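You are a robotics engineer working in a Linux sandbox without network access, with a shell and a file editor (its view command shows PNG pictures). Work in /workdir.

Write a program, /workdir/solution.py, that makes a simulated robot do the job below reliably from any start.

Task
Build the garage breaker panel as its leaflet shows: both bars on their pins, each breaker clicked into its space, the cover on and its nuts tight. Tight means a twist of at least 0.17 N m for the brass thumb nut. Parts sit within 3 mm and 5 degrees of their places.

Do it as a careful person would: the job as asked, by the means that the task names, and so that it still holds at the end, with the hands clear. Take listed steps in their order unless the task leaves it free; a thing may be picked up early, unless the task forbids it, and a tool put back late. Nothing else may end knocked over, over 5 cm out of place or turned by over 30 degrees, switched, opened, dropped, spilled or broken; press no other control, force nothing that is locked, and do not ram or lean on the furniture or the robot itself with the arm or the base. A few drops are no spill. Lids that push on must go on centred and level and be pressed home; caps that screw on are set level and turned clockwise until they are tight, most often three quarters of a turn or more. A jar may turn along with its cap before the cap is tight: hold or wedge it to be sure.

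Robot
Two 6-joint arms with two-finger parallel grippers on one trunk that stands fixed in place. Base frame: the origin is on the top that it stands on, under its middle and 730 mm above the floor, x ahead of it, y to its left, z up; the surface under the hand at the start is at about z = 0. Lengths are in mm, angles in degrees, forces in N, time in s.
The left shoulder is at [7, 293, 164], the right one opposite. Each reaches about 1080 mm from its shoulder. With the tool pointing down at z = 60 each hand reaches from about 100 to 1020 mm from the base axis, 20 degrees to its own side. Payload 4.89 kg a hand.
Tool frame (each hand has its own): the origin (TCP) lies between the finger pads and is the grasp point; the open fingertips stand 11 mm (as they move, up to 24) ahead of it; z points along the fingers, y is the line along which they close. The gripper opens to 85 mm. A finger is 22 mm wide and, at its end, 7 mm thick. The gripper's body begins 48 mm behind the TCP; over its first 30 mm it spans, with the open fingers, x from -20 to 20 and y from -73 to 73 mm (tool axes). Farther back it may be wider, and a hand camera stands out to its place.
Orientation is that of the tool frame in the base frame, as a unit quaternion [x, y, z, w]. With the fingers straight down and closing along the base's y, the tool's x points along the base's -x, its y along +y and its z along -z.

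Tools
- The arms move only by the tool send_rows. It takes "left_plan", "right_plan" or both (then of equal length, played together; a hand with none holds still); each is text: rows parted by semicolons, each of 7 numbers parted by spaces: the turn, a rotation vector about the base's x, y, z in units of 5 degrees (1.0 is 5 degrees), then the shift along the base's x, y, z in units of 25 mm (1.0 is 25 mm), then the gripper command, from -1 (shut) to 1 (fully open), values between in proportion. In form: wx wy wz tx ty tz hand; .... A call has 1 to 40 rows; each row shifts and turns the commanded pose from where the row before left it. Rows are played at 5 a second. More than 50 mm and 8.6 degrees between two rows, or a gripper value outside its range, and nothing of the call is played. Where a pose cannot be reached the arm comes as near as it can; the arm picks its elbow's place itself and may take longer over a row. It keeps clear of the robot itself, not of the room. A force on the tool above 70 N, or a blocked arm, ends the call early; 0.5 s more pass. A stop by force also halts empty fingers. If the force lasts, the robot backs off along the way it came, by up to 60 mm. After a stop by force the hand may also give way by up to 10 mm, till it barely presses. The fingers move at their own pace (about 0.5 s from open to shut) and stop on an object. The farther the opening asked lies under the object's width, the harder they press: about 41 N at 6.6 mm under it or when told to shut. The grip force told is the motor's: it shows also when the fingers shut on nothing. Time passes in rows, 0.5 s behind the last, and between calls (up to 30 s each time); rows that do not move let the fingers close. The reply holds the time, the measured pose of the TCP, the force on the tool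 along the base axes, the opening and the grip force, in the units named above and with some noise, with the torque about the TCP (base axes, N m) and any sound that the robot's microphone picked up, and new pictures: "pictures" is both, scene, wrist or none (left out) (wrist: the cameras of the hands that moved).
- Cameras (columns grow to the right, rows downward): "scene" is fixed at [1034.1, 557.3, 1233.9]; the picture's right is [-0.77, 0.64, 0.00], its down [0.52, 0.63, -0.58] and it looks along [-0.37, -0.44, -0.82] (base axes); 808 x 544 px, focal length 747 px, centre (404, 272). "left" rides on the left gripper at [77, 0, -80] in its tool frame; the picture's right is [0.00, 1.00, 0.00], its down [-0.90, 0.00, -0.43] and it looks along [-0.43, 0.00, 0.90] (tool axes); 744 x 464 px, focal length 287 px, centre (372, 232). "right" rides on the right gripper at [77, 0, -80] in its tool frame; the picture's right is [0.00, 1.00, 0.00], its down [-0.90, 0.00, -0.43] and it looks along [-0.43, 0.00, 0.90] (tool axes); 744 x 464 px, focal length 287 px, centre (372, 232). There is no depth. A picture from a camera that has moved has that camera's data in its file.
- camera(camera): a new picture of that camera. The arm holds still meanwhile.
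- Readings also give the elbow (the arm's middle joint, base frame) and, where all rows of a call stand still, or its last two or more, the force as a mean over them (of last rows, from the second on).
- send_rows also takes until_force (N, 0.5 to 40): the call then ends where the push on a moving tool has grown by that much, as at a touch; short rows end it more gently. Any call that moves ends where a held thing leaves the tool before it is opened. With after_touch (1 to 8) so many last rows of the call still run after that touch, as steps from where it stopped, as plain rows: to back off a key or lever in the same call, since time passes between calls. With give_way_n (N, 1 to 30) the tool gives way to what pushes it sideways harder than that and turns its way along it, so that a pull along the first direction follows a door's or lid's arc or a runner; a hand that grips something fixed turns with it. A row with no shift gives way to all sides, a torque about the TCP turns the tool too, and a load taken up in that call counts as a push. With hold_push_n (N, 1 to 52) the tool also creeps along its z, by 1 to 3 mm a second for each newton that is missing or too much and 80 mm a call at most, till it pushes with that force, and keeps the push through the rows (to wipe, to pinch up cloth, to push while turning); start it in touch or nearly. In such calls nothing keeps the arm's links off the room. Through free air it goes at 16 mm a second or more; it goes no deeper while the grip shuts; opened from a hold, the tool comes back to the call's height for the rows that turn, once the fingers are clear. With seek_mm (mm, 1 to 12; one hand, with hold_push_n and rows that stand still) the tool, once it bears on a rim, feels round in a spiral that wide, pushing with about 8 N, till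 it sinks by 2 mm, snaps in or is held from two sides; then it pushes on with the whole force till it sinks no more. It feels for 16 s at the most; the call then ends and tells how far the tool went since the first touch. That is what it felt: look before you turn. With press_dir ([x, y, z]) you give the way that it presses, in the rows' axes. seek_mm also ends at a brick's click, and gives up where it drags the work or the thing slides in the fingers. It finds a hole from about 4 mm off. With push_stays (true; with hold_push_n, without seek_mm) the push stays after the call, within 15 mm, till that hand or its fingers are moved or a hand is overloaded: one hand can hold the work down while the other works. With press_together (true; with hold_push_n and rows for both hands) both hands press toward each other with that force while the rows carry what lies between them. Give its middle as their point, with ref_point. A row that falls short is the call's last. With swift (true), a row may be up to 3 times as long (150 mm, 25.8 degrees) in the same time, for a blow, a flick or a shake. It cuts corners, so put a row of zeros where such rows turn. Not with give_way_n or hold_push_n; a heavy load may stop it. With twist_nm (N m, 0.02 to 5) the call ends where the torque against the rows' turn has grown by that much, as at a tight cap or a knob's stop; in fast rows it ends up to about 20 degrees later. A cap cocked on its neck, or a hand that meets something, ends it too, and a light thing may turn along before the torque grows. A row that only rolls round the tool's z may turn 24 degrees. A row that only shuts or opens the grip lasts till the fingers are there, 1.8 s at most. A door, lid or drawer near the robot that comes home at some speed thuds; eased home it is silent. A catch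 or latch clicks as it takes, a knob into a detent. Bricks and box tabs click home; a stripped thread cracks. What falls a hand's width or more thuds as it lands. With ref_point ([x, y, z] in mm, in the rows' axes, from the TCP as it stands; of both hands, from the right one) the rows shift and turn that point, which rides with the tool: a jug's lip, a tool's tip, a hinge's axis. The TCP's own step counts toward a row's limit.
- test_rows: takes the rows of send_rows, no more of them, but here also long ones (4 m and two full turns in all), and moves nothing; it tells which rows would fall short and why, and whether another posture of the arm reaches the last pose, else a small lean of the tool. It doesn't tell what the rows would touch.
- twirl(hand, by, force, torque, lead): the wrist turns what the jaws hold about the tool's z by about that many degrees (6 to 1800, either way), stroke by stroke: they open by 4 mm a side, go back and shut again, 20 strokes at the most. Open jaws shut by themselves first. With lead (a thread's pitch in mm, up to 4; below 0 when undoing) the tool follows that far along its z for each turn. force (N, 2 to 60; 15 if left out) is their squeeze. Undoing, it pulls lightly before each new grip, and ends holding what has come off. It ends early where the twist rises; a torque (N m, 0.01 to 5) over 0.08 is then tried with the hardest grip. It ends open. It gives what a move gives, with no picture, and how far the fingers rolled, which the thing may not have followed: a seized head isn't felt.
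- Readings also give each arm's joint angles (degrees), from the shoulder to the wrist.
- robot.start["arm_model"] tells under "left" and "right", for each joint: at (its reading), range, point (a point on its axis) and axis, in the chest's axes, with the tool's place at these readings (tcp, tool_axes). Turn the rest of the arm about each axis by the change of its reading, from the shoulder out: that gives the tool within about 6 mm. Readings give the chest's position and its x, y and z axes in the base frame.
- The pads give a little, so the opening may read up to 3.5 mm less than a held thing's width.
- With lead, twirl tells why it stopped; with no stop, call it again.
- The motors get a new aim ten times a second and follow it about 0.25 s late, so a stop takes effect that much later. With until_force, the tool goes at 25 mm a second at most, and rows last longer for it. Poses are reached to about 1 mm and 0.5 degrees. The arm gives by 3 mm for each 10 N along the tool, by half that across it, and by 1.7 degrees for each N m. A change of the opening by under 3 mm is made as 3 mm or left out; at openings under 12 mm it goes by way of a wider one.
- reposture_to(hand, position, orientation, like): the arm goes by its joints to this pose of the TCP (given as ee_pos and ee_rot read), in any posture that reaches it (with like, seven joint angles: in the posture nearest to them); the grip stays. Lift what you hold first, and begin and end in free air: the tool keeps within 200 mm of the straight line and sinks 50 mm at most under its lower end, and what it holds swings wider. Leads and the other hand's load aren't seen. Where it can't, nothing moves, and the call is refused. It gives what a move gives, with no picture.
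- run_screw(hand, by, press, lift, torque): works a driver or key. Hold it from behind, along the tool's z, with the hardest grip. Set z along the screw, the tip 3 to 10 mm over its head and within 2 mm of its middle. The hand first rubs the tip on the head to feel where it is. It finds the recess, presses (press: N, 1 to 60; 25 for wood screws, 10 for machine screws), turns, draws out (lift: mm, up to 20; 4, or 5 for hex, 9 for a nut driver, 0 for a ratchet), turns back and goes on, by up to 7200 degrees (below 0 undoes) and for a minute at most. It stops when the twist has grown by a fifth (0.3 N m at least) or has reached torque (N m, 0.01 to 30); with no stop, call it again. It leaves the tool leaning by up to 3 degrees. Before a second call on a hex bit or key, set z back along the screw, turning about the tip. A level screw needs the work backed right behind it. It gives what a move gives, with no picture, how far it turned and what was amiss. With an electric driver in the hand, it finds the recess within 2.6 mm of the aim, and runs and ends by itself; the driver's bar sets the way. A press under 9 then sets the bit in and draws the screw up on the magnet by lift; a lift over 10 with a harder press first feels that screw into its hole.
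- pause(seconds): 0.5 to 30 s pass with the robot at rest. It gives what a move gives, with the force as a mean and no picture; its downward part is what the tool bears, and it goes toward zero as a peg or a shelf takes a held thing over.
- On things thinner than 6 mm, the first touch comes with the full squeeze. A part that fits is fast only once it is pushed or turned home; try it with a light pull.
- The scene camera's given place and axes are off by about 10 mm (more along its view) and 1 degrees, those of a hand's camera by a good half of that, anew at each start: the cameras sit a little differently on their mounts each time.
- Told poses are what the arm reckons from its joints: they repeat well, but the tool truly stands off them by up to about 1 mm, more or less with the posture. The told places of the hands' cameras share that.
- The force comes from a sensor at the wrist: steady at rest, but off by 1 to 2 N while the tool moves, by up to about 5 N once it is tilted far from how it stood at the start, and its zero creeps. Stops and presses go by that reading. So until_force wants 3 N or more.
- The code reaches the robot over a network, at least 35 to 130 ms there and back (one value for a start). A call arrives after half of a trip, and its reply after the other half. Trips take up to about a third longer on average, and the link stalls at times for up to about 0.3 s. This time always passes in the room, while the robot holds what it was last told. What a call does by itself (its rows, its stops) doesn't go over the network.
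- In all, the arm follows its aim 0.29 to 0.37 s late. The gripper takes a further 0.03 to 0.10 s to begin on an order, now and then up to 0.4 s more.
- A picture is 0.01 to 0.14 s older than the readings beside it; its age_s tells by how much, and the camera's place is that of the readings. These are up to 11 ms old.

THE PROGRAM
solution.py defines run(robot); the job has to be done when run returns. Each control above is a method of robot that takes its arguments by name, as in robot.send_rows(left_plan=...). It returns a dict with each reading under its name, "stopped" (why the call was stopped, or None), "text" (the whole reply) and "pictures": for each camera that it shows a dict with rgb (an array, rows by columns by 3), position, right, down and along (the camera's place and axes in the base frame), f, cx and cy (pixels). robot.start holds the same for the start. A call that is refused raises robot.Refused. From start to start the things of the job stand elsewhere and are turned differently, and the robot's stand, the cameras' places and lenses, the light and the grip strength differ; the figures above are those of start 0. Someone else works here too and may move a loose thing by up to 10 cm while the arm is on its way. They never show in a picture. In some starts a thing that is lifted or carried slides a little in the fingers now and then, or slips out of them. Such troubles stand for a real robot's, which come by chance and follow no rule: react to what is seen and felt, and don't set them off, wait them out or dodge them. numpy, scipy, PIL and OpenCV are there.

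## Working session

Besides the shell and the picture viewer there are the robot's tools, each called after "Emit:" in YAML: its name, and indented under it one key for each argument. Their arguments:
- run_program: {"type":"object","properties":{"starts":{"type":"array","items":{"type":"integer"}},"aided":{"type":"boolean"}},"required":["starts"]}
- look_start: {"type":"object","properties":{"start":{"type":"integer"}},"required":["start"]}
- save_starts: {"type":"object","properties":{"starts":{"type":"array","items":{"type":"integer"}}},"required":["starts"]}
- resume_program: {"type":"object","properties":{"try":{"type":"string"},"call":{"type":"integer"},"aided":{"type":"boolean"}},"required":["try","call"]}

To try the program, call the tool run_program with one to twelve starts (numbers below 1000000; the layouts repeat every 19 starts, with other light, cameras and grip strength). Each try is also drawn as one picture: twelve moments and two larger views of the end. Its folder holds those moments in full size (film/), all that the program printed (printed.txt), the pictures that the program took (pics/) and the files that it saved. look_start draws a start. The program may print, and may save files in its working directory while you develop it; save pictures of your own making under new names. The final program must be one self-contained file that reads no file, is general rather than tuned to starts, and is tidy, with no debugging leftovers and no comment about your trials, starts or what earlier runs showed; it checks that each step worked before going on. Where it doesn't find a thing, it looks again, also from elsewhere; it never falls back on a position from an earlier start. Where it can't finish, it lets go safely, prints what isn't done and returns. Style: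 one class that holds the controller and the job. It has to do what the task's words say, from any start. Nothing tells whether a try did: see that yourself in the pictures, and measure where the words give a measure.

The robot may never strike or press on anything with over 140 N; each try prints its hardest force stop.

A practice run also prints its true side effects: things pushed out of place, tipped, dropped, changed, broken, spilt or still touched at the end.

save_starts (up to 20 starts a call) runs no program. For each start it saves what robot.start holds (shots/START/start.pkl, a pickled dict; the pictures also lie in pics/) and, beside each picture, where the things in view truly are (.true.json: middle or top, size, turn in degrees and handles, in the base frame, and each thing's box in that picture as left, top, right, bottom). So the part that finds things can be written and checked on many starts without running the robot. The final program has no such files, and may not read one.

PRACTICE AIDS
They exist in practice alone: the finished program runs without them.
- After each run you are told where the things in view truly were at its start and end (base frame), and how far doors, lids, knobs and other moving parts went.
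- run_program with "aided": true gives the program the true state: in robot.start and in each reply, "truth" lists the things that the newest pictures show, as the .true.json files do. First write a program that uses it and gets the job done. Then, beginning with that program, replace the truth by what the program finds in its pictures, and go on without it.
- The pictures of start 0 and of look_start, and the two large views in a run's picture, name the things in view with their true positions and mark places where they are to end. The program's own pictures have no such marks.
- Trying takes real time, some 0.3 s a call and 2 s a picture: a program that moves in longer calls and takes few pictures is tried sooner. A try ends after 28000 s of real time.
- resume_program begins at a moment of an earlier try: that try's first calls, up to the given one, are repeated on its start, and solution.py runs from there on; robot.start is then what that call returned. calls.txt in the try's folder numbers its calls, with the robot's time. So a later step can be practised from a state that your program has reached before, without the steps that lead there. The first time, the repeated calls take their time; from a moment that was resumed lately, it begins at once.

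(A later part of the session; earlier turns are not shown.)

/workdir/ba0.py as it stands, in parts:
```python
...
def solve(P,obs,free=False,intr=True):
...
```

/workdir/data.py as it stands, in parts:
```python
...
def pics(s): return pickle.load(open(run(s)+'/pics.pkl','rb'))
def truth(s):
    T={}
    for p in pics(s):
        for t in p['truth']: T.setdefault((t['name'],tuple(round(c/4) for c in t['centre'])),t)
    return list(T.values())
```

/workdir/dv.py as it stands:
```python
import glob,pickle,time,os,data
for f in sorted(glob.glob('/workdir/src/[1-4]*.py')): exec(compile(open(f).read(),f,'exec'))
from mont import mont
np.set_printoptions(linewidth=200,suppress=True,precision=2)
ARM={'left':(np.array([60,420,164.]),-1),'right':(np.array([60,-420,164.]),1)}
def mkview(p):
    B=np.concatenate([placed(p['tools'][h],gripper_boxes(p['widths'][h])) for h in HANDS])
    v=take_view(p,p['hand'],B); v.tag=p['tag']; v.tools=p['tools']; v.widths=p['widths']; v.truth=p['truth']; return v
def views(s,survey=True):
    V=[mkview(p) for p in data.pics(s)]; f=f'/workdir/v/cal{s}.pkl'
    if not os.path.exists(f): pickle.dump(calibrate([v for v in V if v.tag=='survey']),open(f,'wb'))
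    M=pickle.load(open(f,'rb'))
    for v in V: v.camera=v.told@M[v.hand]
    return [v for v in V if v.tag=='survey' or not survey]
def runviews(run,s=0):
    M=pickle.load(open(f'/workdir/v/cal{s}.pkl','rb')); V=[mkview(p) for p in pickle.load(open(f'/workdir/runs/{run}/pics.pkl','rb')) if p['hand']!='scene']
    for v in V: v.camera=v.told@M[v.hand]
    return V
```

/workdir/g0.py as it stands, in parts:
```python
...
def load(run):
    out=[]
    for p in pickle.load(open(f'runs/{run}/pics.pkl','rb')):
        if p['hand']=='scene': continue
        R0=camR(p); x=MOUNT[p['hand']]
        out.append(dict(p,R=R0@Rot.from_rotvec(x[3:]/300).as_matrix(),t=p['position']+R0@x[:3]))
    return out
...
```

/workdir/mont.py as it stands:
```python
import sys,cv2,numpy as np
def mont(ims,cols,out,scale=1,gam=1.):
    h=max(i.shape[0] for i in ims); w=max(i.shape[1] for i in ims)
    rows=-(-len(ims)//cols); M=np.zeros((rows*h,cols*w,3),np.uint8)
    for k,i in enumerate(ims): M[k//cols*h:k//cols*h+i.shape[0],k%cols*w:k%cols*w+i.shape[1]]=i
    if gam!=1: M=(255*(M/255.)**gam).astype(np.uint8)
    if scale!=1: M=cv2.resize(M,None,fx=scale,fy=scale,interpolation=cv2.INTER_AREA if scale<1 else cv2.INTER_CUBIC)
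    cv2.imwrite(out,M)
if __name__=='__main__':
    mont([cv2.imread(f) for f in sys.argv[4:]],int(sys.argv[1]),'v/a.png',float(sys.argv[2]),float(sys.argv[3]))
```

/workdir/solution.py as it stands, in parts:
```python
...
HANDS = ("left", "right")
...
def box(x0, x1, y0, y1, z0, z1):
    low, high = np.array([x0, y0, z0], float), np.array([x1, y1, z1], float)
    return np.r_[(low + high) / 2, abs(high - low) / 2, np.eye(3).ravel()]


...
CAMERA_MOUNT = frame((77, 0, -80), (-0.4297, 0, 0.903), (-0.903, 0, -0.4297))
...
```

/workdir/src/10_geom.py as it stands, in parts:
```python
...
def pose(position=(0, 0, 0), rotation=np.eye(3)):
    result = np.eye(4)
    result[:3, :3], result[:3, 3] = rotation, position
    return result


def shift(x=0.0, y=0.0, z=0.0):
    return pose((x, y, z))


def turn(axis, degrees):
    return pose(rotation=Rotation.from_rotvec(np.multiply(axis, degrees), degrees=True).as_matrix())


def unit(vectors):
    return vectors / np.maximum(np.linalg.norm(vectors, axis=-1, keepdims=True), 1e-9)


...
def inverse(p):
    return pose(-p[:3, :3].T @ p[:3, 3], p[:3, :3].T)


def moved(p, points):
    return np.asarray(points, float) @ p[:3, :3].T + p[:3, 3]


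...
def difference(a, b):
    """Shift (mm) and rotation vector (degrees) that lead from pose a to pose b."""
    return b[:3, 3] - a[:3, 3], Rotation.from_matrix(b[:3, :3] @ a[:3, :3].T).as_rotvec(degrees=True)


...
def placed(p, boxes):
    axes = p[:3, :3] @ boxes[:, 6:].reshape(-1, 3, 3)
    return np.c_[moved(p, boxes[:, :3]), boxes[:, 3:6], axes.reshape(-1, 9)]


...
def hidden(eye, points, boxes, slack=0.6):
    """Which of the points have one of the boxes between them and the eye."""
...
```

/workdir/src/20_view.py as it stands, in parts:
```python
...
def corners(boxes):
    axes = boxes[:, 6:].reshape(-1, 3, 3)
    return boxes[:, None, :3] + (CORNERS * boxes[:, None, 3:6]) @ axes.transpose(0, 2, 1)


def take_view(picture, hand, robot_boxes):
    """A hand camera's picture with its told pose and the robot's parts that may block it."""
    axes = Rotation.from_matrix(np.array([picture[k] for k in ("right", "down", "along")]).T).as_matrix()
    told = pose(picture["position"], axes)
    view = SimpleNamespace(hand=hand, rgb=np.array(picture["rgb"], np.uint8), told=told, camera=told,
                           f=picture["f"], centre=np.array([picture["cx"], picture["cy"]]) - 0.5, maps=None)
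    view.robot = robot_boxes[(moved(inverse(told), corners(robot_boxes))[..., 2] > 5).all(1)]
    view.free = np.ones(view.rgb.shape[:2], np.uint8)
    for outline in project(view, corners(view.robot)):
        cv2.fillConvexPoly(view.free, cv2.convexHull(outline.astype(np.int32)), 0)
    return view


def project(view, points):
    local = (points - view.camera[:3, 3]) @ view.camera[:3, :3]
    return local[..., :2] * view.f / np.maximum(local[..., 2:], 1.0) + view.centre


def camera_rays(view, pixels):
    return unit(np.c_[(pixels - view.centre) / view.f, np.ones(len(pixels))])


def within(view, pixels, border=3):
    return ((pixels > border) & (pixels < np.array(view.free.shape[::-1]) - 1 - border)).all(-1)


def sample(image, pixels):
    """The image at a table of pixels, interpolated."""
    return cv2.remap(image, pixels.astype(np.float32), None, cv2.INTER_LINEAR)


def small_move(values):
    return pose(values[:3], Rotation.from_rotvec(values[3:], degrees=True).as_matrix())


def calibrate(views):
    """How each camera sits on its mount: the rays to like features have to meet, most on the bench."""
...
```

View /workdir/v/a.png

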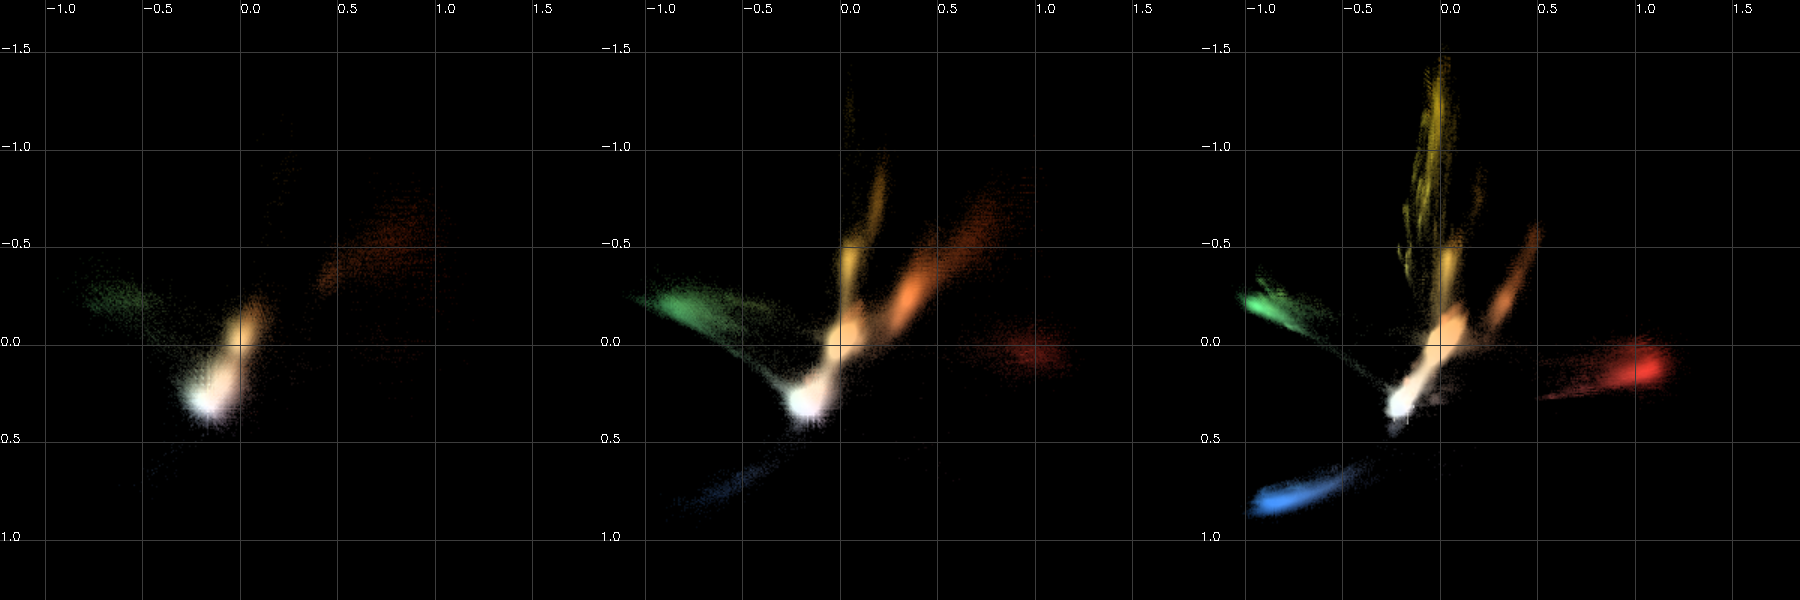

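```bash
cd /workdir && python - <<'E'
import re
s=open('src/20_view.py').read()
a=s.index('def take_view'); b=s.index('def project')
s=s[:a]+'''def take_view(picture, hand, robot_boxes):
    """A hand camera's picture with its told pose and the robot's parts that may block it."""
    axes = Rotation.from_matrix(np.array([picture[k] for k in ("right", "down", "along")]).T).as_matrix()
    view = SimpleNamespace(hand=hand, rgb=np.array(picture["rgb"], np.uint8), f=picture["f"],
                           centre=np.array([picture["cx"], picture["cy"]]) - 0.5,
                           told=pose(picture["position"], axes))
    view.smooth = cv2.GaussianBlur(view.rgb.astype(np.float32), (0, 0), 0.6)
    view.robot = robot_boxes[(moved(inverse(view.told), corners(robot_boxes))[..., 2] > 25).all(1)]
    mount_view(view, np.eye(4))
    return view


def mount_view(view, mount):
    """Corrects the camera's pose, masks the robot, and takes the wood's tone as the colour standard."""
    view.camera = view.told @ mount
    view.free = np.ones(view.rgb.shape[:2], np.uint8)
    for outline in project(view, corners(view.robot)):
        cv2.fillConvexPoly(view.free, cv2.convexHull(outline.astype(np.int32)), 0)
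    every = tones(view.smooth[::4, ::4][view.free[::4, ::4] > 0])
    every = every[every[:, 2] > 3.9]
    view.wood = np.array([0.24, -0.38, 4.8])
    for reach in (0.3, 0.2, 0.12, 0.1):
        near = np.linalg.norm(every[:, :2] - view.wood[:2], axis=1) < reach
        if near.sum() > 200:
            view.wood = np.median(every[near], axis=0)


'''+s[b:]
s=s.replace('''def small_move''','''def tones(rgb):
    """Red and blue against green, and the brightness, as logarithms."""
    r, g, b = np.moveaxis(np.log(rgb + 6), -1, 0)
    return np.stack([r - g, b - g, g], -1)


# Each hue is a stretch in the plane of the first two tones, reckoned from the wood's.
HUES = {"wood": (-0.02, 0.04, 0.08, -0.12), "grey": (-0.22, 0.36, -0.14, 0.22),
        "brass": (0.03, -0.36, 0.2, -0.85), "yellow": (-0.15, -0.5, 0.0, -1.4),
        "copper": (0.3, -0.18, 0.85, -0.65), "red": (0.65, 0.2, 1.1, 0.05),
        "green": (-0.6, -0.08, -1.0, -0.22), "blue": (-0.5, 0.65, -0.95, 0.85)}


def hue_tables():
    grid = np.moveaxis(np.mgrid[-100:100, -100:100] / 50, 0, -1)
    weights = {}
    for name, ends in HUES.items():
        start, way = np.array(ends[:2]), np.subtract(ends[2:], ends[:2])
        nearest = start + np.clip((grid - start) @ way / (way @ way), 0, 1)[..., None] * way
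        weights[name] = np.exp(-np.linalg.norm(grid - nearest, axis=-1) / 0.04)
    tables = {name: weight / sum(weights.values()) for name, weight in weights.items()}
    tables.update(dark=tables["grey"], white=tables["grey"], silver=tables["grey"], thing=1 - tables["wood"],
                  brass=tables["brass"] + 0.7 * tables["yellow"], any=np.ones(grid.shape[:2]))
    return {name: table.astype(np.float32) for name, table in tables.items()}


HUE_TABLES = hue_tables()
BRIGHTNESS = {"dark": (-9, -0.45), "white": (-0.3, 9), "silver": (-0.65, 9)}


def likeness(view, rgb, paint):
    """How well colours seen in a view suit a paint, from 0 to 1."""
    tone = tones(rgb) - view.wood
    cell = np.clip(tone[..., :2] * 50 + 100.5, 0, 199).astype(int)
    result = HUE_TABLES[paint][cell[..., 0], cell[..., 1]]
    if paint == "dark":
        result = np.maximum(result, np.clip((-1.1 - tone[..., 2]) * 3, 0, 1) * (tone[..., 0] < 0.3))
    if paint in BRIGHTNESS:
        low, high = BRIGHTNESS[paint]
        result = result * np.clip(0.5 + np.minimum(tone[..., 2] - low, high - tone[..., 2]) * 3, 0, 1)
    return result


def small_move''')
open('src/20_view.py','w').write(s)
E
cat > src/30_models.py <<'E'


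# ---------------------------------------------------------------- the parts' shapes
# An edge sample is a row: point, direction, the two faces' normals, the way out of the part.

PITCH, SEAT, RIM, BAR_SEAT = 19.6, 10.0, 53.5, 30.0
STUDS = [(x, y) for y in (68, -68) for x in (-133, 133)]


def rectangle(x0, x1, y0, y1):
    return np.array([(x0, y0), (x1, y0), (x1, y1), (x0, y1)], float)


def circle(radius, x=0, y=0, count=20):
    angles = np.arange(count) * 2 * np.pi / count
    return np.c_[np.cos(angles), np.sin(angles)] * radius * (1 + 3.3 / count ** 2) + (x, y)


def edge_samples(a, b, first, second, out, step):
    count = max(1, round(np.linalg.norm(b - a) / step))
    return [np.r_[a + (b - a) * (k + 0.5) / count, unit(b - a), first, second, out] for k in range(count)]


def prism(outline, low, high, step=4.0):
    rows = []
    normals = unit(np.cross(np.c_[np.roll(outline, -1, 0) - outline, 0 * outline[:, 0]], Z))
    for k, (a, b) in enumerate(zip(outline, np.roll(outline, -1, 0))):
        side, before = normals[k], normals[k - 1]
        rows += edge_samples(np.r_[a, low], np.r_[a, high], side, before, side + before, step)
        for z, face in ((low, -Z), (high, Z)):
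            rows += edge_samples(np.r_[a, z], np.r_[b, z], side, face, side + face, step)
    return rows


def mark(outline, z, face=Z, hole=False, step=4.0):
    """The border of a patch or a hole in a level face."""
    rows = []
    for a, b in zip(outline, np.roll(outline, -1, 0)):
        out = np.cross(np.r_[b - a, 0], Z) * (-1 if hole else 1)
        rows += edge_samples(np.r_[a, z], np.r_[b, z], face, -face, out, step)
    return rows


def block(*limits, step=4.0):
    return prism(rectangle(*limits[:4]), *limits[4:], step)


def shape(boxes, edges, creases=False):
    """A part's model: solid boxes, and edge samples by the paint that lies inside them."""
    return SimpleNamespace(boxes=np.array([box(*b) if len(b) == 6 else b for b in boxes]), creases=creases,
                           edges=np.concatenate([rows for _, rows in edges]),
                           paints=np.concatenate([[paint] * len(rows) for paint, rows in edges]))


def breaker_shape(colour, poles):
    half = (poles * PITCH - 0.6) / 2
    body, cap = (-half, half, -37, 37, 0, 42), (1.5 - half, half - 1.5, -22, 22, 42, 58)
    toggle = (5.5 - half, half - 5.5, -16, -8, 58, 66)
    cap_top = mark(rectangle(*toggle[:4]), 58, hole=True)
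    return shape([body, cap, toggle], [("dark", block(*body) + block(*toggle, step=2.5)),
                                       (colour, block(*cap, step=3) + cap_top)])


def bar_shape(metal):
    body = (-60, 60, -6, 6, 0, 12)
    holes = sum((mark(circle(3.2, x, count=8), z, face, hole=True)
                 for x in (-45, 45) for z, face in ((12, Z), (0, -Z))), [])
    screws = sum((mark(circle(2.8, x, count=8), 13) for x in range(-30, 31, 10)), [])
    return shape([body], [(metal, block(*body, step=3) + holes), ("any", screws)], creases=True)


def nut_shape():
    solids = [placed(turn(Z, angle), box(-11.2, 11.2, -4.6, 4.6, 4, 14)[None])[0] for angle in range(0, 180, 45)]
    edges = prism(circle(12), 4, 14, 3) + prism(circle(6, count=14), 0, 4, 2)
    edges += mark(circle(3.1, count=10), 14, hole=True) + mark(circle(3.1, count=10), 0, -Z, hole=True)
    return shape(solids + [(-5, 5, -5, 5, 0, 4)], [("brass", edges)], creases=True)


def cover_shape():
    tabs = [(-30, 30, y - 2, y + 2, 2, 20) for y in (-45, 45)]
    plate = [(-150, 150, 23, 85, 0, 2), (-150, 150, -85, -23, 0, 2),
             (-150, -118, -23, 23, 0, 2), (118, 150, -23, 23, 0, 2)]
    edges = block(-150, 150, -85, 85, 0, 2, step=8) + mark(rectangle(-118, 118, -23, 23), 2, hole=True, step=8)
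    edges += sum((mark(circle(4, x, y, 10), 2, hole=True) for x, y in STUDS), [])
    return shape(plate + tabs, [("silver", edges), ("any", block(*tabs[0]) + block(*tabs[1]))])


def panel_shape():
    walls = [(-150, 150, 83, 85, 0, RIM), (-150, 150, -85, -83, 0, RIM),
             (-150, -148, -85, 85, 0, RIM), (148, 150, -85, 85, 0, RIM), (-150, 150, -85, 85, 0, 2)]
    pan = [(-122, 122, -42, 42, 2, SEAT), (-122, 122, 38, 42, SEAT, 20), (-122, 122, -42, -38, SEAT, 20)]
    posts = [(x - r, x + r, y - r, y + r, low, high) for x, y in STUDS for r, low, high in ((6, 2, RIM), (2.7, RIM, 70))]
    pins = [(x - r, x + r, y - r, y + r, low, high) for x in (-45, 45) for y in (-60, 60)
            for r, low, high in ((4.5, 2, BAR_SEAT), (2.5, BAR_SEAT, 42))]
    stabs = [((k - 5.5) * PITCH - 0.8, (k - 5.5) * PITCH + 0.8, 12, 28, SEAT, 21) for k in range(12)]
    standoffs = sum((prism(circle(5, x, y, 12), 2, BAR_SEAT) for x in (-45, 45) for y in (-60, 60)), [])
    return shape(walls + pan + posts + pins + stabs,
                 [("grey", block(-150, 150, -85, 85, 0, RIM, step=7)),
                  ("dark", sum((block(*b, step=8) for b in pan), []) + standoffs),
                  ("copper", mark(rectangle(-118.5, 118.5, 12, 28), SEAT, step=5))])


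def leaflet_shape():
    """The sheet leans back over its prop; its printed face looks along -y."""
    lean = turn(X, 63.5)
    rows = np.array(mark(rectangle(-212, 212, 0, 300), 0, step=12)).reshape(-1, 5, 3) @ lean[:3, :3].T
    sheet = placed(lean, box(-212, 212, 0, 300, -4, 0)[None])[0]
    return shape([sheet], [("white", rows.reshape(-1, 15))])


BOARD_SHAPE = shape([(-425, 425, -172, 172, 0, BOARD)],
                    [("wood", mark(rectangle(-425, 425, -172, 172), BOARD, step=12))])
E
cat > src/40_fit.py <<'E'


# ---------------------------------------------------------------- fitting shapes to pictures

NO_BOXES = np.zeros((0, 15))


def visible_edges(model, place, view, others):
    """The numbers of the edge samples that a view shows, and which of them are creases."""
    eye = moved(inverse(place), view.camera[:3, 3])
    sight = unit(eye - model.edges[:, :3])
    first, second = (sight * model.edges[:, 6:9]).sum(1), (sight * model.edges[:, 9:12]).sum(1)
    crease = (first > 0.05) & (second > 0.05)
    sharp = (model.edges[:, 6:9] * model.edges[:, 9:12]).sum(1) < 0.5
    points = moved(place, model.edges[:, :3])
    shown = np.nonzero(((first * second < 0) | (crease & sharp & model.creases))
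                       & within(view, project(view, points)))[0]
    blockers = np.concatenate([placed(place, model.boxes), view.robot, others])
    shown = shown[~hidden(view.camera[:3, 3], points[shown], blockers)]
    return shown, crease[shown]


def match_edges(model, place, view, shown, crease, reach):
    """For each sample: how far the picture's edge lies off, how sure that is, and the slope by the pose."""
    rows = model.edges[shown]
    points = moved(place, rows[:, :3])
    pixels = project(view, points)
    along = unit(project(view, points + 0.1 * rows[:, 3:6] @ place[:3, :3].T) - pixels)
    normal = along[:, ::-1] * (1, -1)
    out = project(view, points + 0.1 * rows[:, 12:15] @ place[:3, :3].T) - pixels
    normal *= np.where((normal * out).sum(1) < 0, -1, 1)[:, None]
    steps = np.arange(-reach - 2, reach + 3)
    spots = pixels[:, None] + steps[:, None] * normal[:, None]
    colours = sum(sample(view.smooth, spots + k * along[:, None]) for k in (-1, 0, 1)) / 3
    inside = np.zeros(colours.shape[:2])
    for paint in set(model.paints[shown]):
        chosen = model.paints[shown] == paint
        inside[chosen] = likeness(view, colours[chosen], paint)
    slope = np.linalg.norm(colours[:, 2:] - colours[:, :-2], axis=2)
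    before, middle, after = slope[:, :-2], slope[:, 1:-1], slope[:, 2:]
    contrast = middle / (np.linalg.norm(colours[:, 2:-2], axis=2) + 40)
    plain = (crease | np.isin(model.paints[shown], ("any", "wood")))[:, None]
    score = contrast ** 2 / (contrast ** 2 + 0.1 ** 2) * (middle >= before) * (middle > after)
    score *= (0.1 + 0.9 * np.maximum(inside[:, :-4], inside[:, 1:-3])) * np.where(plain, 0.8, 1 - 0.6 * inside[:, 4:])
    best = (score * np.exp(-(steps[2:-2] / reach) ** 2)).argmax(1)
    before, middle, after, score = (a[np.arange(len(best)), best] for a in (before, middle, after, score))
    offset = best - reach + np.clip(0.5 * (after - before) / np.maximum(2 * middle - before - after, 1e-3), -1, 1)
    depth = (points - view.camera[:3, 3]) @ view.camera[:3, 2]
    pull = np.c_[normal * view.f, -(normal * (pixels - view.centre)).sum(1)] @ view.camera[:3, :3].T / depth[:, None]
    return offset, score, np.c_[pull, np.radians(np.cross(points - place[:3, 3], pull))]


def fit(model, place, views, others=NO_BOXES, reaches=(8, 6, 4, 3, 2, 2), sigma=(20, 20, 20, 20, 20, 20)):
    """Draws a model onto the pictures' edges. Gives its pose and the share of edges that are borne out.

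    sigma tells how far the pose may be off at first: mm along and degrees about the base axes.
    """
    start, stiffness, quality = place, 1 / np.square(sigma), 0.0
    for number, reach in enumerate(reaches):
        if number % 2 == 0:
            sights = [(view, *visible_edges(model, place, view, others)) for view in views]
        matches = [match_edges(model, place, *sight, reach) for sight in sights if len(sight[1])]
        if sum(len(m[0]) for m in matches) < 25:
            return place, 0.0
        offset, score, slopes = map(np.concatenate, zip(*matches))
        gone, step = np.r_[difference(start, place)], np.zeros(6)
        for _ in range(4):
            weight = score / (1 + ((offset - slopes @ step) / (0.3 * reach)) ** 2)
            step = np.linalg.solve(slopes.T @ (slopes * weight[:, None]) + np.diag(stiffness),
                                   slopes.T @ (weight * offset) - stiffness * gone)
        place = pose(place[:3, 3] + step[:3], small_move(step)[:3, :3] @ place[:3, :3])
        quality = float(np.mean(score * np.exp(-((offset - slopes @ step) / 1.2) ** 2)))
    return place, quality
E
cat >> dv.py <<'E'
def views(s,survey=True):
    V=[mkview(p) for p in data.pics(s)]; f=f'/workdir/v/cal{s}.pkl'
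    if not os.path.exists(f): pickle.dump(calibrate([v for v in V if v.tag=='survey']),open(f,'wb'))
    M=pickle.load(open(f,'rb'))
    for v in V: mount_view(v,M[v.hand])
    return [v for v in V if v.tag=='survey' or not survey]
def draw(v,items,others=None,crop=None,scale=2,gam=.8):
    im=cv2.resize((255*(v.rgb[:,:,::-1]/255.)**gam).astype(np.uint8),None,fx=scale,fy=scale,interpolation=cv2.INTER_CUBIC)
    for k,(m,T) in enumerate(items):
        O=np.concatenate([NO_BOXES]+[placed(t,n.boxes) for j,(n,t) in enumerate(items) if j!=k])
        i,c=visible_edges(m,T,v,O)
        for u in project(v,moved(T,m.edges[i,:3])):
            cv2.circle(im,tuple(((u+.5)*scale*16-8).astype(int)),12 if scale>1.5 else 6,(255,0,255) if k%2 else (0,255,0),-1,cv2.LINE_AA,4)
    if crop is not None:
        c,r=crop; u=((project(v,np.array(c,float))+.5)*scale).astype(int); im=cv2.copyMakeBorder(im,r,r,r,r,0); u=np.clip(u,0,[744*scale,464*scale]).astype(int); im=im[u[1]:u[1]+2*r,u[0]:u[0]+2*r]
    return im
def T_of(t): return shift(*t['centre'][:2],t['foot_top_z'][0])@turn(Z,t['yaw'])
def show(T): return np.r_[T[:3,3],Rotation.from_matrix(T[:3,:3]).as_euler('xyz',degrees=True)]
E
cat > /tmp/t.py <<'E'
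from dv import *
M={'garage':panel_shape(),'panel cover':cover_shape(),'ground':bar_shape('copper'),'neutral':bar_shape('silver')}
for s in range(19):
    V=views(s); out=[]
    for k,m in M.items():
        t=[t for t in data.truth(s) if t['name'].startswith(k)][0]; T0=T_of(t)
        T,q=fit(m,T0,V); out.append(np.r_[np.r_[difference(T0,T)][[0,1,2,5]],q])
    print(s,*out)
E
time python - < /tmp/t.py
```

```text
0 [-0.74 -0.55 -1.47 -0.04  0.4 ] [-0.37 -0.03 -1.35 -0.04  0.65] [-1.06  0.23  0.67 -0.05  0.49] [-4.65  0.14  2.16  0.04  0.36]
1 [-0.61 -1.53 -1.79  0.46  0.43] [-0.16 -1.16 -1.04  0.46  0.65] [-1.08 -0.28 -0.17  0.36  0.5 ] [-3.26 -0.44  0.11  0.38  0.39]
2 [-0.13 -0.01 -1.33  0.44  0.4 ] [-0.35  0.41 -0.92  0.44  0.63] [-1.19  0.59  0.44  0.44  0.43] [-3.26  0.65  1.08  0.28  0.36]
3 [ 0.54 -0.4  -0.96  0.28  0.45] [ 0.45  0.22 -0.44  0.29  0.68] [0.55 0.09 0.61 0.21 0.52] [-2.4  -0.29  1.1   0.34  0.4 ]
4 [ 0.28 -0.25 -1.42 -0.19  0.43] [-0.18 -0.31 -0.76 -0.22  0.67] [-0.05 -0.22 -0.11 -0.25  0.5 ] [ 0.81 -0.52  0.33 -0.21  0.35]
5 [ 0.6  -0.67 -1.13 -0.23  0.43] [-0.34 -1.01 -0.3  -0.24  0.67] [ 0.81 -0.51  0.01 -0.29  0.43] [-0.19  0.14  0.33 -0.28  0.36]
6 [ 0.51  0.72 -1.9   0.43  0.44] [ 0.06  0.4  -1.02  0.43  0.69] [-0.24 -0.47  0.04  0.39  0.5 ] [-0.44  0.22  0.04  0.43  0.38]
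7 [-0.13 -0.31 -1.5   0.02  0.42] [ 0.09 -0.45 -0.61  0.01  0.63] [-0.17  0.37  0.01  0.01  0.5 ] [-3.92  0.36  1.64 -0.02  0.33]
8 [ 0.35  0.03 -1.18 -0.5   0.44] [ 0.59 -0.46 -0.39 -0.49  0.65] [ 0.53  0.34  0.26 -0.5   0.48] [-1.14  0.68  0.18 -0.51  0.37]
9 [ 0.48 -0.13 -1.59  0.12  0.38] [ 0.38 -0.27 -0.97  0.09  0.61] [ 0.57  0.43 -0.46 -0.    0.38] [-0.88  0.61  0.41 -0.03  0.29]
10 [ 0.01 -0.01 -1.48  0.24  0.4 ] [ 0.15  0.15 -0.61 -0.03  0.58] [ 0.03  0.07 -0.48 -0.05  0.44] [-1.61  0.05  0.35 -0.4   0.32]
11 [-0.29 -1.04 -1.06  0.14  0.46] [ 0.66 -0.83 -0.58  0.15  0.7 ] [-0.08 -1.08  0.81  0.15  0.59] [-4.24 -1.32  2.15  0.15  0.39]
12 [ 0.44  0.1  -1.14 -0.02  0.45] [ 0.72  0.47 -0.5  -0.06  0.69] [ 0.37  0.2   0.45 -0.    0.52] [-0.87  0.01  0.08  0.05  0.42]
13 [ 0.33 -0.51 -1.29  0.02  0.4 ] [ 0.08 -0.62 -0.47  0.06  0.59] [ 0.9  -0.36  0.15  0.09  0.52] [ 0.6  -0.49  0.39  0.05  0.37]
14 [ 0.74 -0.5  -1.08  0.4   0.45] [ 1.13  0.57 -0.54  0.39  0.71] [ 0.64 -0.04  0.32  0.39  0.52] [-0.8   0.72  0.43  0.31  0.4 ]
15 [ 0.31 -0.9  -1.56 -0.19  0.43] [ 0.09 -1.13 -0.89 -0.19  0.67] [-0.46 -0.92 -0.42 -0.2   0.47] [-4.62 -0.5   0.73 -0.25  0.34]
16 [ 0.25  0.27 -1.1  -0.2   0.43] [ 0.89  1.17 -0.91 -0.19  0.64] [ 0.31  0.88  0.9  -0.15  0.51] [ 0.31  1.01  0.94 -0.18  0.45]
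17 [-0.11 -0.62 -1.53 -0.08  0.43] [-0.41 -0.41 -0.88 -0.09  0.7 ] [-0.81  0.1   0.08 -0.05  0.48] [-3.39 -0.22  0.96  0.1   0.34]
18 [-0.02  0.45 -0.83 -0.1   0.39] [ 0.25  0.05 -0.4  -0.05  0.59] [ 0.71  0.09  0.35 -0.1   0.45] [-4.19  0.02  1.48 -0.22  0.32]
real	0m16.120s
user	0m15.443s
sys	0m0.582s
```

```bash
cd /workdir && cat >> dv.py <<'E'
def runviews(run,s=0):
    M=pickle.load(open(f'/workdir/v/cal{s}.pkl','rb')); V=[mkview(p) for p in pickle.load(open(f'/workdir/runs/{run}/pics.pkl','rb')) if p['hand']!='scene']
    for v in V: mount_view(v,M[v.hand])
    return V
def resid(m,items,key,others=NO_BOXES):
    R={}
    for v,T in items:
        i,c=visible_edges(m,T,v,others)
        if not len(i): continue
        o,sc,J=match_edges(m,T,v,i,c,4); d=np.linalg.norm(moved(T,m.edges[i,:3])-v.camera[:3,3],axis=1)/287
        for k,oo,ss,jj in zip(i,o*d,sc,J):
            if ss>.3: R.setdefault(key(m.edges[k],m.paints[k]),[]).append(np.r_[unit(jj[:3])@T[:3,:3],oo])
    for k in sorted(R,key=str):
        a=np.array(R[k])
        if k is None or len(a)<20: continue
        x=least_squares(lambda x:np.r_[a[:,:3]@x-a[:,3],.3*x],np.zeros(3),loss='cauchy',f_scale=.4).x
        print(k,len(a),'shift',x,'med',np.median(a[:,3]).round(2),'mad',np.median(abs(a[:,:3]@x-a[:,3])).round(2))
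E
cat > /tmp/t.py <<'E'
from dv import *
P=shift(475,10,12)@turn(Z,90); m=panel_shape()
V=runviews('007_start0'); W=runviews('005_start0')
items=[(v,P) for v in V[:2]+W]+[(v,P) for s in (0,7,12,13) for v in views(s)]
def key(e,p):
    ax=np.argmax(abs(e[3:6]))
    if abs(abs(e[0])-45)<6 and abs(abs(e[1])-60)<6: return ('standoff',ax==2,round(e[2]) if ax!=2 else 0)
    return (str(p),'xyz'[ax],*[round(e[k]) for k in range(3) if k!=ax])
resid(m,items,key)
mont([draw(V[0],[(m,P)],scale=1.3),draw(V[1],[(m,P)],scale=1.3)],2,'v/a.png')
E
python - < /tmp/t.py
```

```text
Traceback (most recent call last):
  File "<stdin>", line 3, in <module>
  File "/workdir/dv.py", line 38, in runviews
    M=pickle.load(open(f'/workdir/v/cal{s}.pkl','rb')); V=[mkview(p) for p in pickle.load(open(f'/workdir/runs/{run}/pics.pkl','rb')) if p['hand']!='scene']
                                                           ~~~~~~^^^
  File "/workdir/dv.py", line 7, in mkview
    B=np.concatenate([placed(p['tools'][h],gripper_boxes(p['widths'][h])) for h in HANDS])
                             ~^^^^^^^^^
KeyError: 'tools'
```

View /workdir/v/a.png

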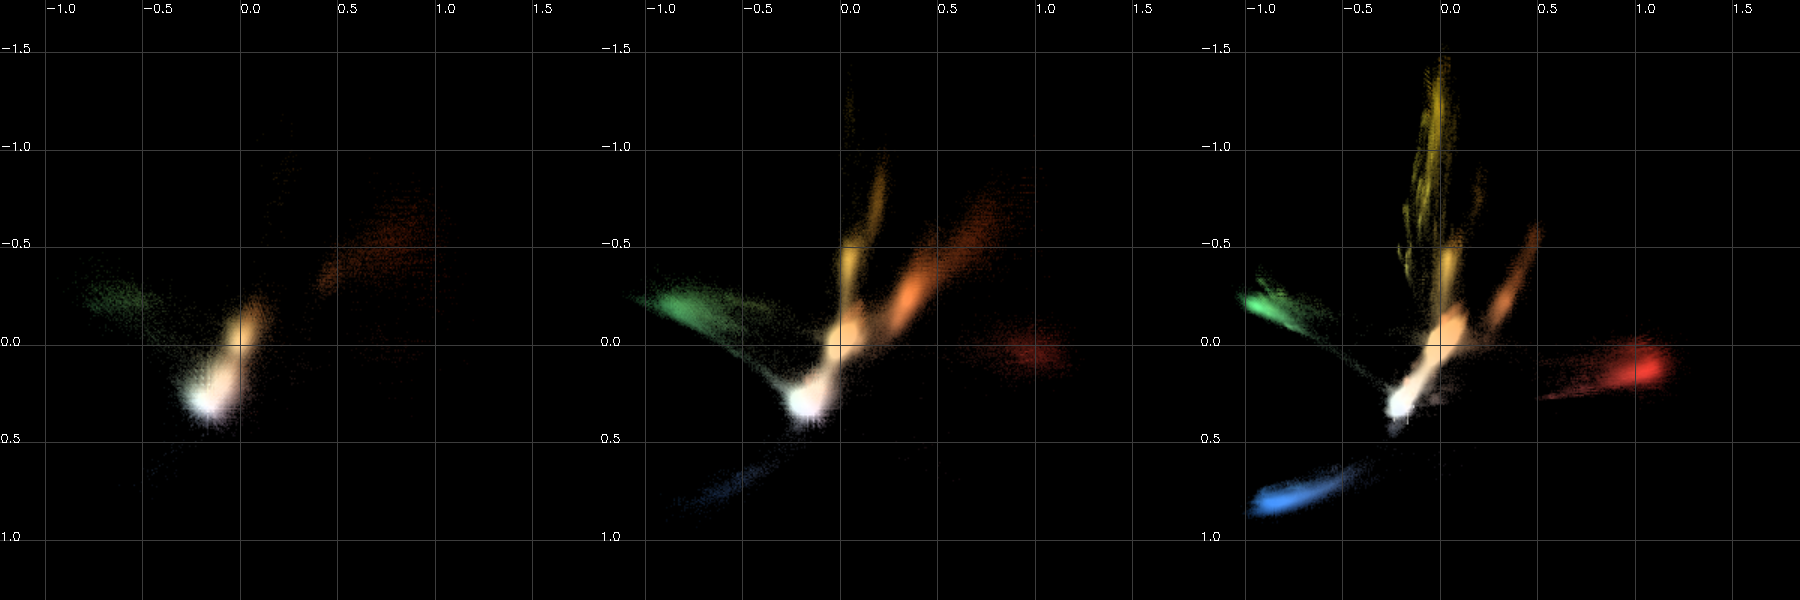

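```bash
cd /workdir && python - <<'E'
s=open('dv.py').read()
s=s.replace("def mkview(p):\n","def mkview(p):\n    if 'tools' not in p:\n        T=pose(p['position'],np.array([p['right'],p['down'],p['along']]).T)@inverse(CAMERA_MOUNT); p=dict(p,tools={h:T for h in HANDS},widths={h:85 for h in HANDS},truth=None,tag='')\n")
open('dv.py','w').write(s)
E
python - < /tmp/t.py
```

```text
('copper', 'x', 12, 10) 3492 shift [ 0.   -0.29 -0.08] med 0.22 mad 0.63
('copper', 'x', 28, 10) 3029 shift [0.   0.22 0.25] med 0.25 mad 0.57
('copper', 'y', -118, 10) 181 shift [ 1.26  0.   -0.69] med -1.36 mad 0.28
('copper', 'y', 118, 10) 183 shift [-1.47  0.   -1.31] med -1.76 mad 0.23
('dark', 'x', -38, 10) 310 shift [ 0.   -0.53 -2.45] med 0.51 mad 0.57
('dark', 'x', -38, 20) 375 shift [  0.    -2.14 -14.85] med -4.2 mad 1.38
('dark', 'x', -42, 10) 723 shift [ 0.   -1.12  9.51] med -0.18 mad 0.76
('dark', 'x', -42, 2) 723 shift [ 0.    0.29 -2.74] med -0.01 mad 1.13
('dark', 'x', -42, 20) 801 shift [ 0.   -0.39 -1.07] med -0.06 mad 0.65
('dark', 'x', 38, 10) 1084 shift [ 0.    0.86 -4.22] med 0.32 mad 1.15
('dark', 'x', 38, 20) 617 shift [0.   2.52 2.95] med -2.0 mad 0.83
('dark', 'x', 42, 10) 698 shift [ 0.    1.79 -1.34] med 1.94 mad 0.54
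('dark', 'x', 42, 2) 726 shift [0.   1.39 4.51] med 0.7 mad 0.44
('dark', 'x', 42, 20) 1585 shift [  0.     2.38 -10.71] med -0.4 mad 0.94
('dark', 'y', -122, 10) 581 shift [ 0.71  0.   -2.47] med -1.55 mad 0.32
('dark', 'y', -122, 2) 80 shift [-34.06   0.    67.76] med 3.39 mad 0.32
('dark', 'y', -122, 20) 127 shift [ 1.27  0.   -2.4 ] med -2.16 mad 0.39
('dark', 'y', 122, 10) 589 shift [-1.12  0.   -2.07] med -1.82 mad 0.42
('dark', 'y', 122, 2) 80 shift [4.9  0.   0.75] med 4.19 mad 1.31
('dark', 'y', 122, 20) 125 shift [-1.52  0.   -2.82] med -2.53 mad 0.35
('dark', 'z', -122, -38) 38 shift [ 1.33 -0.01  0.  ] med -0.92 mad 0.43
('dark', 'z', -122, -42) 52 shift [ 2.04 -1.31  0.  ] med 0.6 mad 0.44
('dark', 'z', -122, 38) 44 shift [1.43 0.52 0.  ] med -1.17 mad 0.5
('dark', 'z', -122, 42) 45 shift [1.89 1.44 0.  ] med 0.2 mad 0.43
('dark', 'z', 122, -38) 37 shift [-1.49 -0.69  0.  ] med -1.46 mad 0.31
('dark', 'z', 122, -42) 48 shift [-1.63 -1.13  0.  ] med 0.59 mad 0.69
('dark', 'z', 122, 38) 43 shift [-1.18  1.19  0.  ] med -1.44 mad 0.52
('dark', 'z', 122, 42) 48 shift [-2.1   1.26  0.  ] med 0.22 mad 0.36
('grey', 'x', -85, 0) 376 shift [ 0.    0.41 -1.62] med -0.31 mad 0.55
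('grey', 'x', -85, 54) 2874 shift [ 0.   -0.21 -2.78] med -0.78 mad 0.62
('grey', 'x', 85, 0) 559 shift [ 0.   -0.6  -0.07] med -0.66 mad 0.67
('grey', 'x', 85, 54) 1996 shift [ 0.    0.52 -7.45] med -1.84 mad 1.24
('grey', 'y', -150, 0) 360 shift [-0.58  0.    2.26] med -0.49 mad 0.35
('grey', 'y', -150, 54) 1294 shift [-0.72  0.   -2.97] med -1.25 mad 0.66
('grey', 'y', 150, 0) 327 shift [-0.92  0.   -0.78] med -0.64 mad 0.45
('grey', 'y', 150, 54) 1236 shift [-0.05  0.   -4.11] med -2.17 mad 0.56
('grey', 'z', -150, -85) 98 shift [1.28 0.64 0.  ] med -1.03 mad 0.78
('grey', 'z', -150, 85) 165 shift [ 1.6  -1.47  0.  ] med -2.02 mad 0.45
('grey', 'z', 150, -85) 125 shift [-2.83 -0.19  0.  ] med -0.52 mad 0.51
('grey', 'z', 150, 85) 150 shift [-0.89 -2.03  0.  ] med -2.1 mad 0.42
('standoff', np.False_, 2) 1151 shift [-0.15  0.04  0.7 ] med -0.03 mad 0.54
('standoff', np.False_, 30) 1038 shift [-0.2  -0.39  0.72] med 0.45 mad 0.77
('standoff', np.True_, 0) 2639 shift [-0.07 -0.14  0.  ] med 0.61 mad 0.67
```

```bash
cd /workdir && python - <<'E'
s=open('src/30_models.py').read()
s=s.replace("19.6, 10.0, 53.5, 30.0","19.6, 10.0, 53.0, 30.0")
s=s.replace("pan = [(-122, 122, -42, 42, 2, SEAT), (-122, 122, 38, 42, SEAT, 20), (-122, 122, -42, -38, SEAT, 20)]","pan = [(-120.6, 120.6, -43, 43, 2, 8), (-120.6, 120.6, 38.5, 43, 8, 17.5), (-120.6, 120.6, -43, -38.5, 8, 17.5)]")
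s=s.replace("block(-150, 150, -85, 85, 0, RIM, step=7)","block(-150, 150, -85, 85, 0, 50, step=7)").replace("rectangle(-118.5, 118.5, 12, 28), SEAT","rectangle(-117.6, 117.6, 12, 28), SEAT").replace("circle(5, x, y, 12)","circle(5.5, x, y, 12)")
s=s.replace("[(-150, 150, 83, 85, 0, RIM), (-150, 150, -85, -83, 0, RIM),","[(-150, 150, 83, 85, 0, 50), (-150, 150, -85, -83, 0, 50),").replace("(-150, -148, -85, 85, 0, RIM), (148, 150, -85, 85, 0, RIM)","(-150, -148, -85, 85, 0, 50), (148, 150, -85, 85, 0, 50)")
open('src/30_models.py','w').write(s)
E
python - < /tmp/t.py | grep -v "'z'"
```

```text
('copper', 'x', 12, 10) 3459 shift [ 0.   -0.28 -0.1 ] med 0.22 mad 0.65
('copper', 'x', 28, 10) 2977 shift [0.   0.22 0.25] med 0.24 mad 0.56
('copper', 'y', -118, 10) 181 shift [ 0.11  0.   -0.69] med -0.28 mad 0.25
('copper', 'y', 118, 10) 198 shift [-0.42  0.   -1.38] med -0.83 mad 0.26
('dark', 'x', -38, 18) 447 shift [ 0.   -2.57 -8.66] med -3.94 mad 1.18
('dark', 'x', -38, 8) 316 shift [ 0.    0.03 -0.28] med 0.13 mad 0.54
('dark', 'x', -43, 18) 823 shift [0.   0.79 1.75] med -0.08 mad 0.66
('dark', 'x', -43, 2) 670 shift [ 0.    1.89 -5.1 ] med -0.97 mad 1.0
('dark', 'x', -43, 8) 722 shift [ 0.    1.5  -7.85] med -0.37 mad 1.1
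('dark', 'x', 38, 18) 650 shift [0.   1.61 0.41] med -1.53 mad 0.56
('dark', 'x', 38, 8) 1101 shift [ 0.    0.35 -2.06] med 0.12 mad 1.16
('dark', 'x', 43, 18) 1575 shift [ 0.    1.17 -7.14] med -0.57 mad 0.92
('dark', 'x', 43, 2) 720 shift [0.   0.21 4.2 ] med -0.44 mad 0.43
('dark', 'x', 43, 8) 695 shift [ 0.    0.41 -0.98] med 0.65 mad 0.43
('dark', 'y', -121, 18) 128 shift [-0.3   0.    1.21] med 0.75 mad 0.37
('dark', 'y', -121, 2) 88 shift [-31.27   0.    57.82] med 3.15 mad 0.34
('dark', 'y', -121, 8) 560 shift [-0.34  0.    1.66] med 0.95 mad 0.31
('dark', 'y', 121, 18) 129 shift [-0.05  0.    0.84] med 0.36 mad 0.35
('dark', 'y', 121, 2) 86 shift [-0.25  0.   -0.3 ] med 0.05 mad 0.43
('dark', 'y', 121, 8) 574 shift [0.12 0.   1.06] med 0.61 mad 0.38
('grey', 'x', -85, 0) 376 shift [ 0.    0.41 -1.62] med -0.31 mad 0.55
('grey', 'x', -85, 50) 2914 shift [ 0.   -0.16  1.08] med 0.36 mad 0.7
('grey', 'x', 85, 0) 559 shift [ 0.   -0.6  -0.07] med -0.66 mad 0.67
('grey', 'x', 85, 50) 2156 shift [ 0.    0.76 -3.09] med -0.31 mad 1.2
('grey', 'y', -150, 0) 360 shift [-0.58  0.    2.26] med -0.49 mad 0.35
('grey', 'y', -150, 50) 1301 shift [-0.18  0.    2.59] med 1.17 mad 0.71
('grey', 'y', 150, 0) 327 shift [-0.92  0.   -0.78] med -0.64 mad 0.45
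('grey', 'y', 150, 50) 1260 shift [-0.64  0.    1.61] med 0.28 mad 0.45
('standoff', np.False_, 2) 1213 shift [-0.16  0.15  2.23] med -0.55 mad 0.53
('standoff', np.False_, 30) 1124 shift [-0.14 -0.18 -0.25] med 0.03 mad 0.55
('standoff', np.True_, 0) 2967 shift [-0.1  -0.06  0.  ] med 0.08 mad 0.44
```

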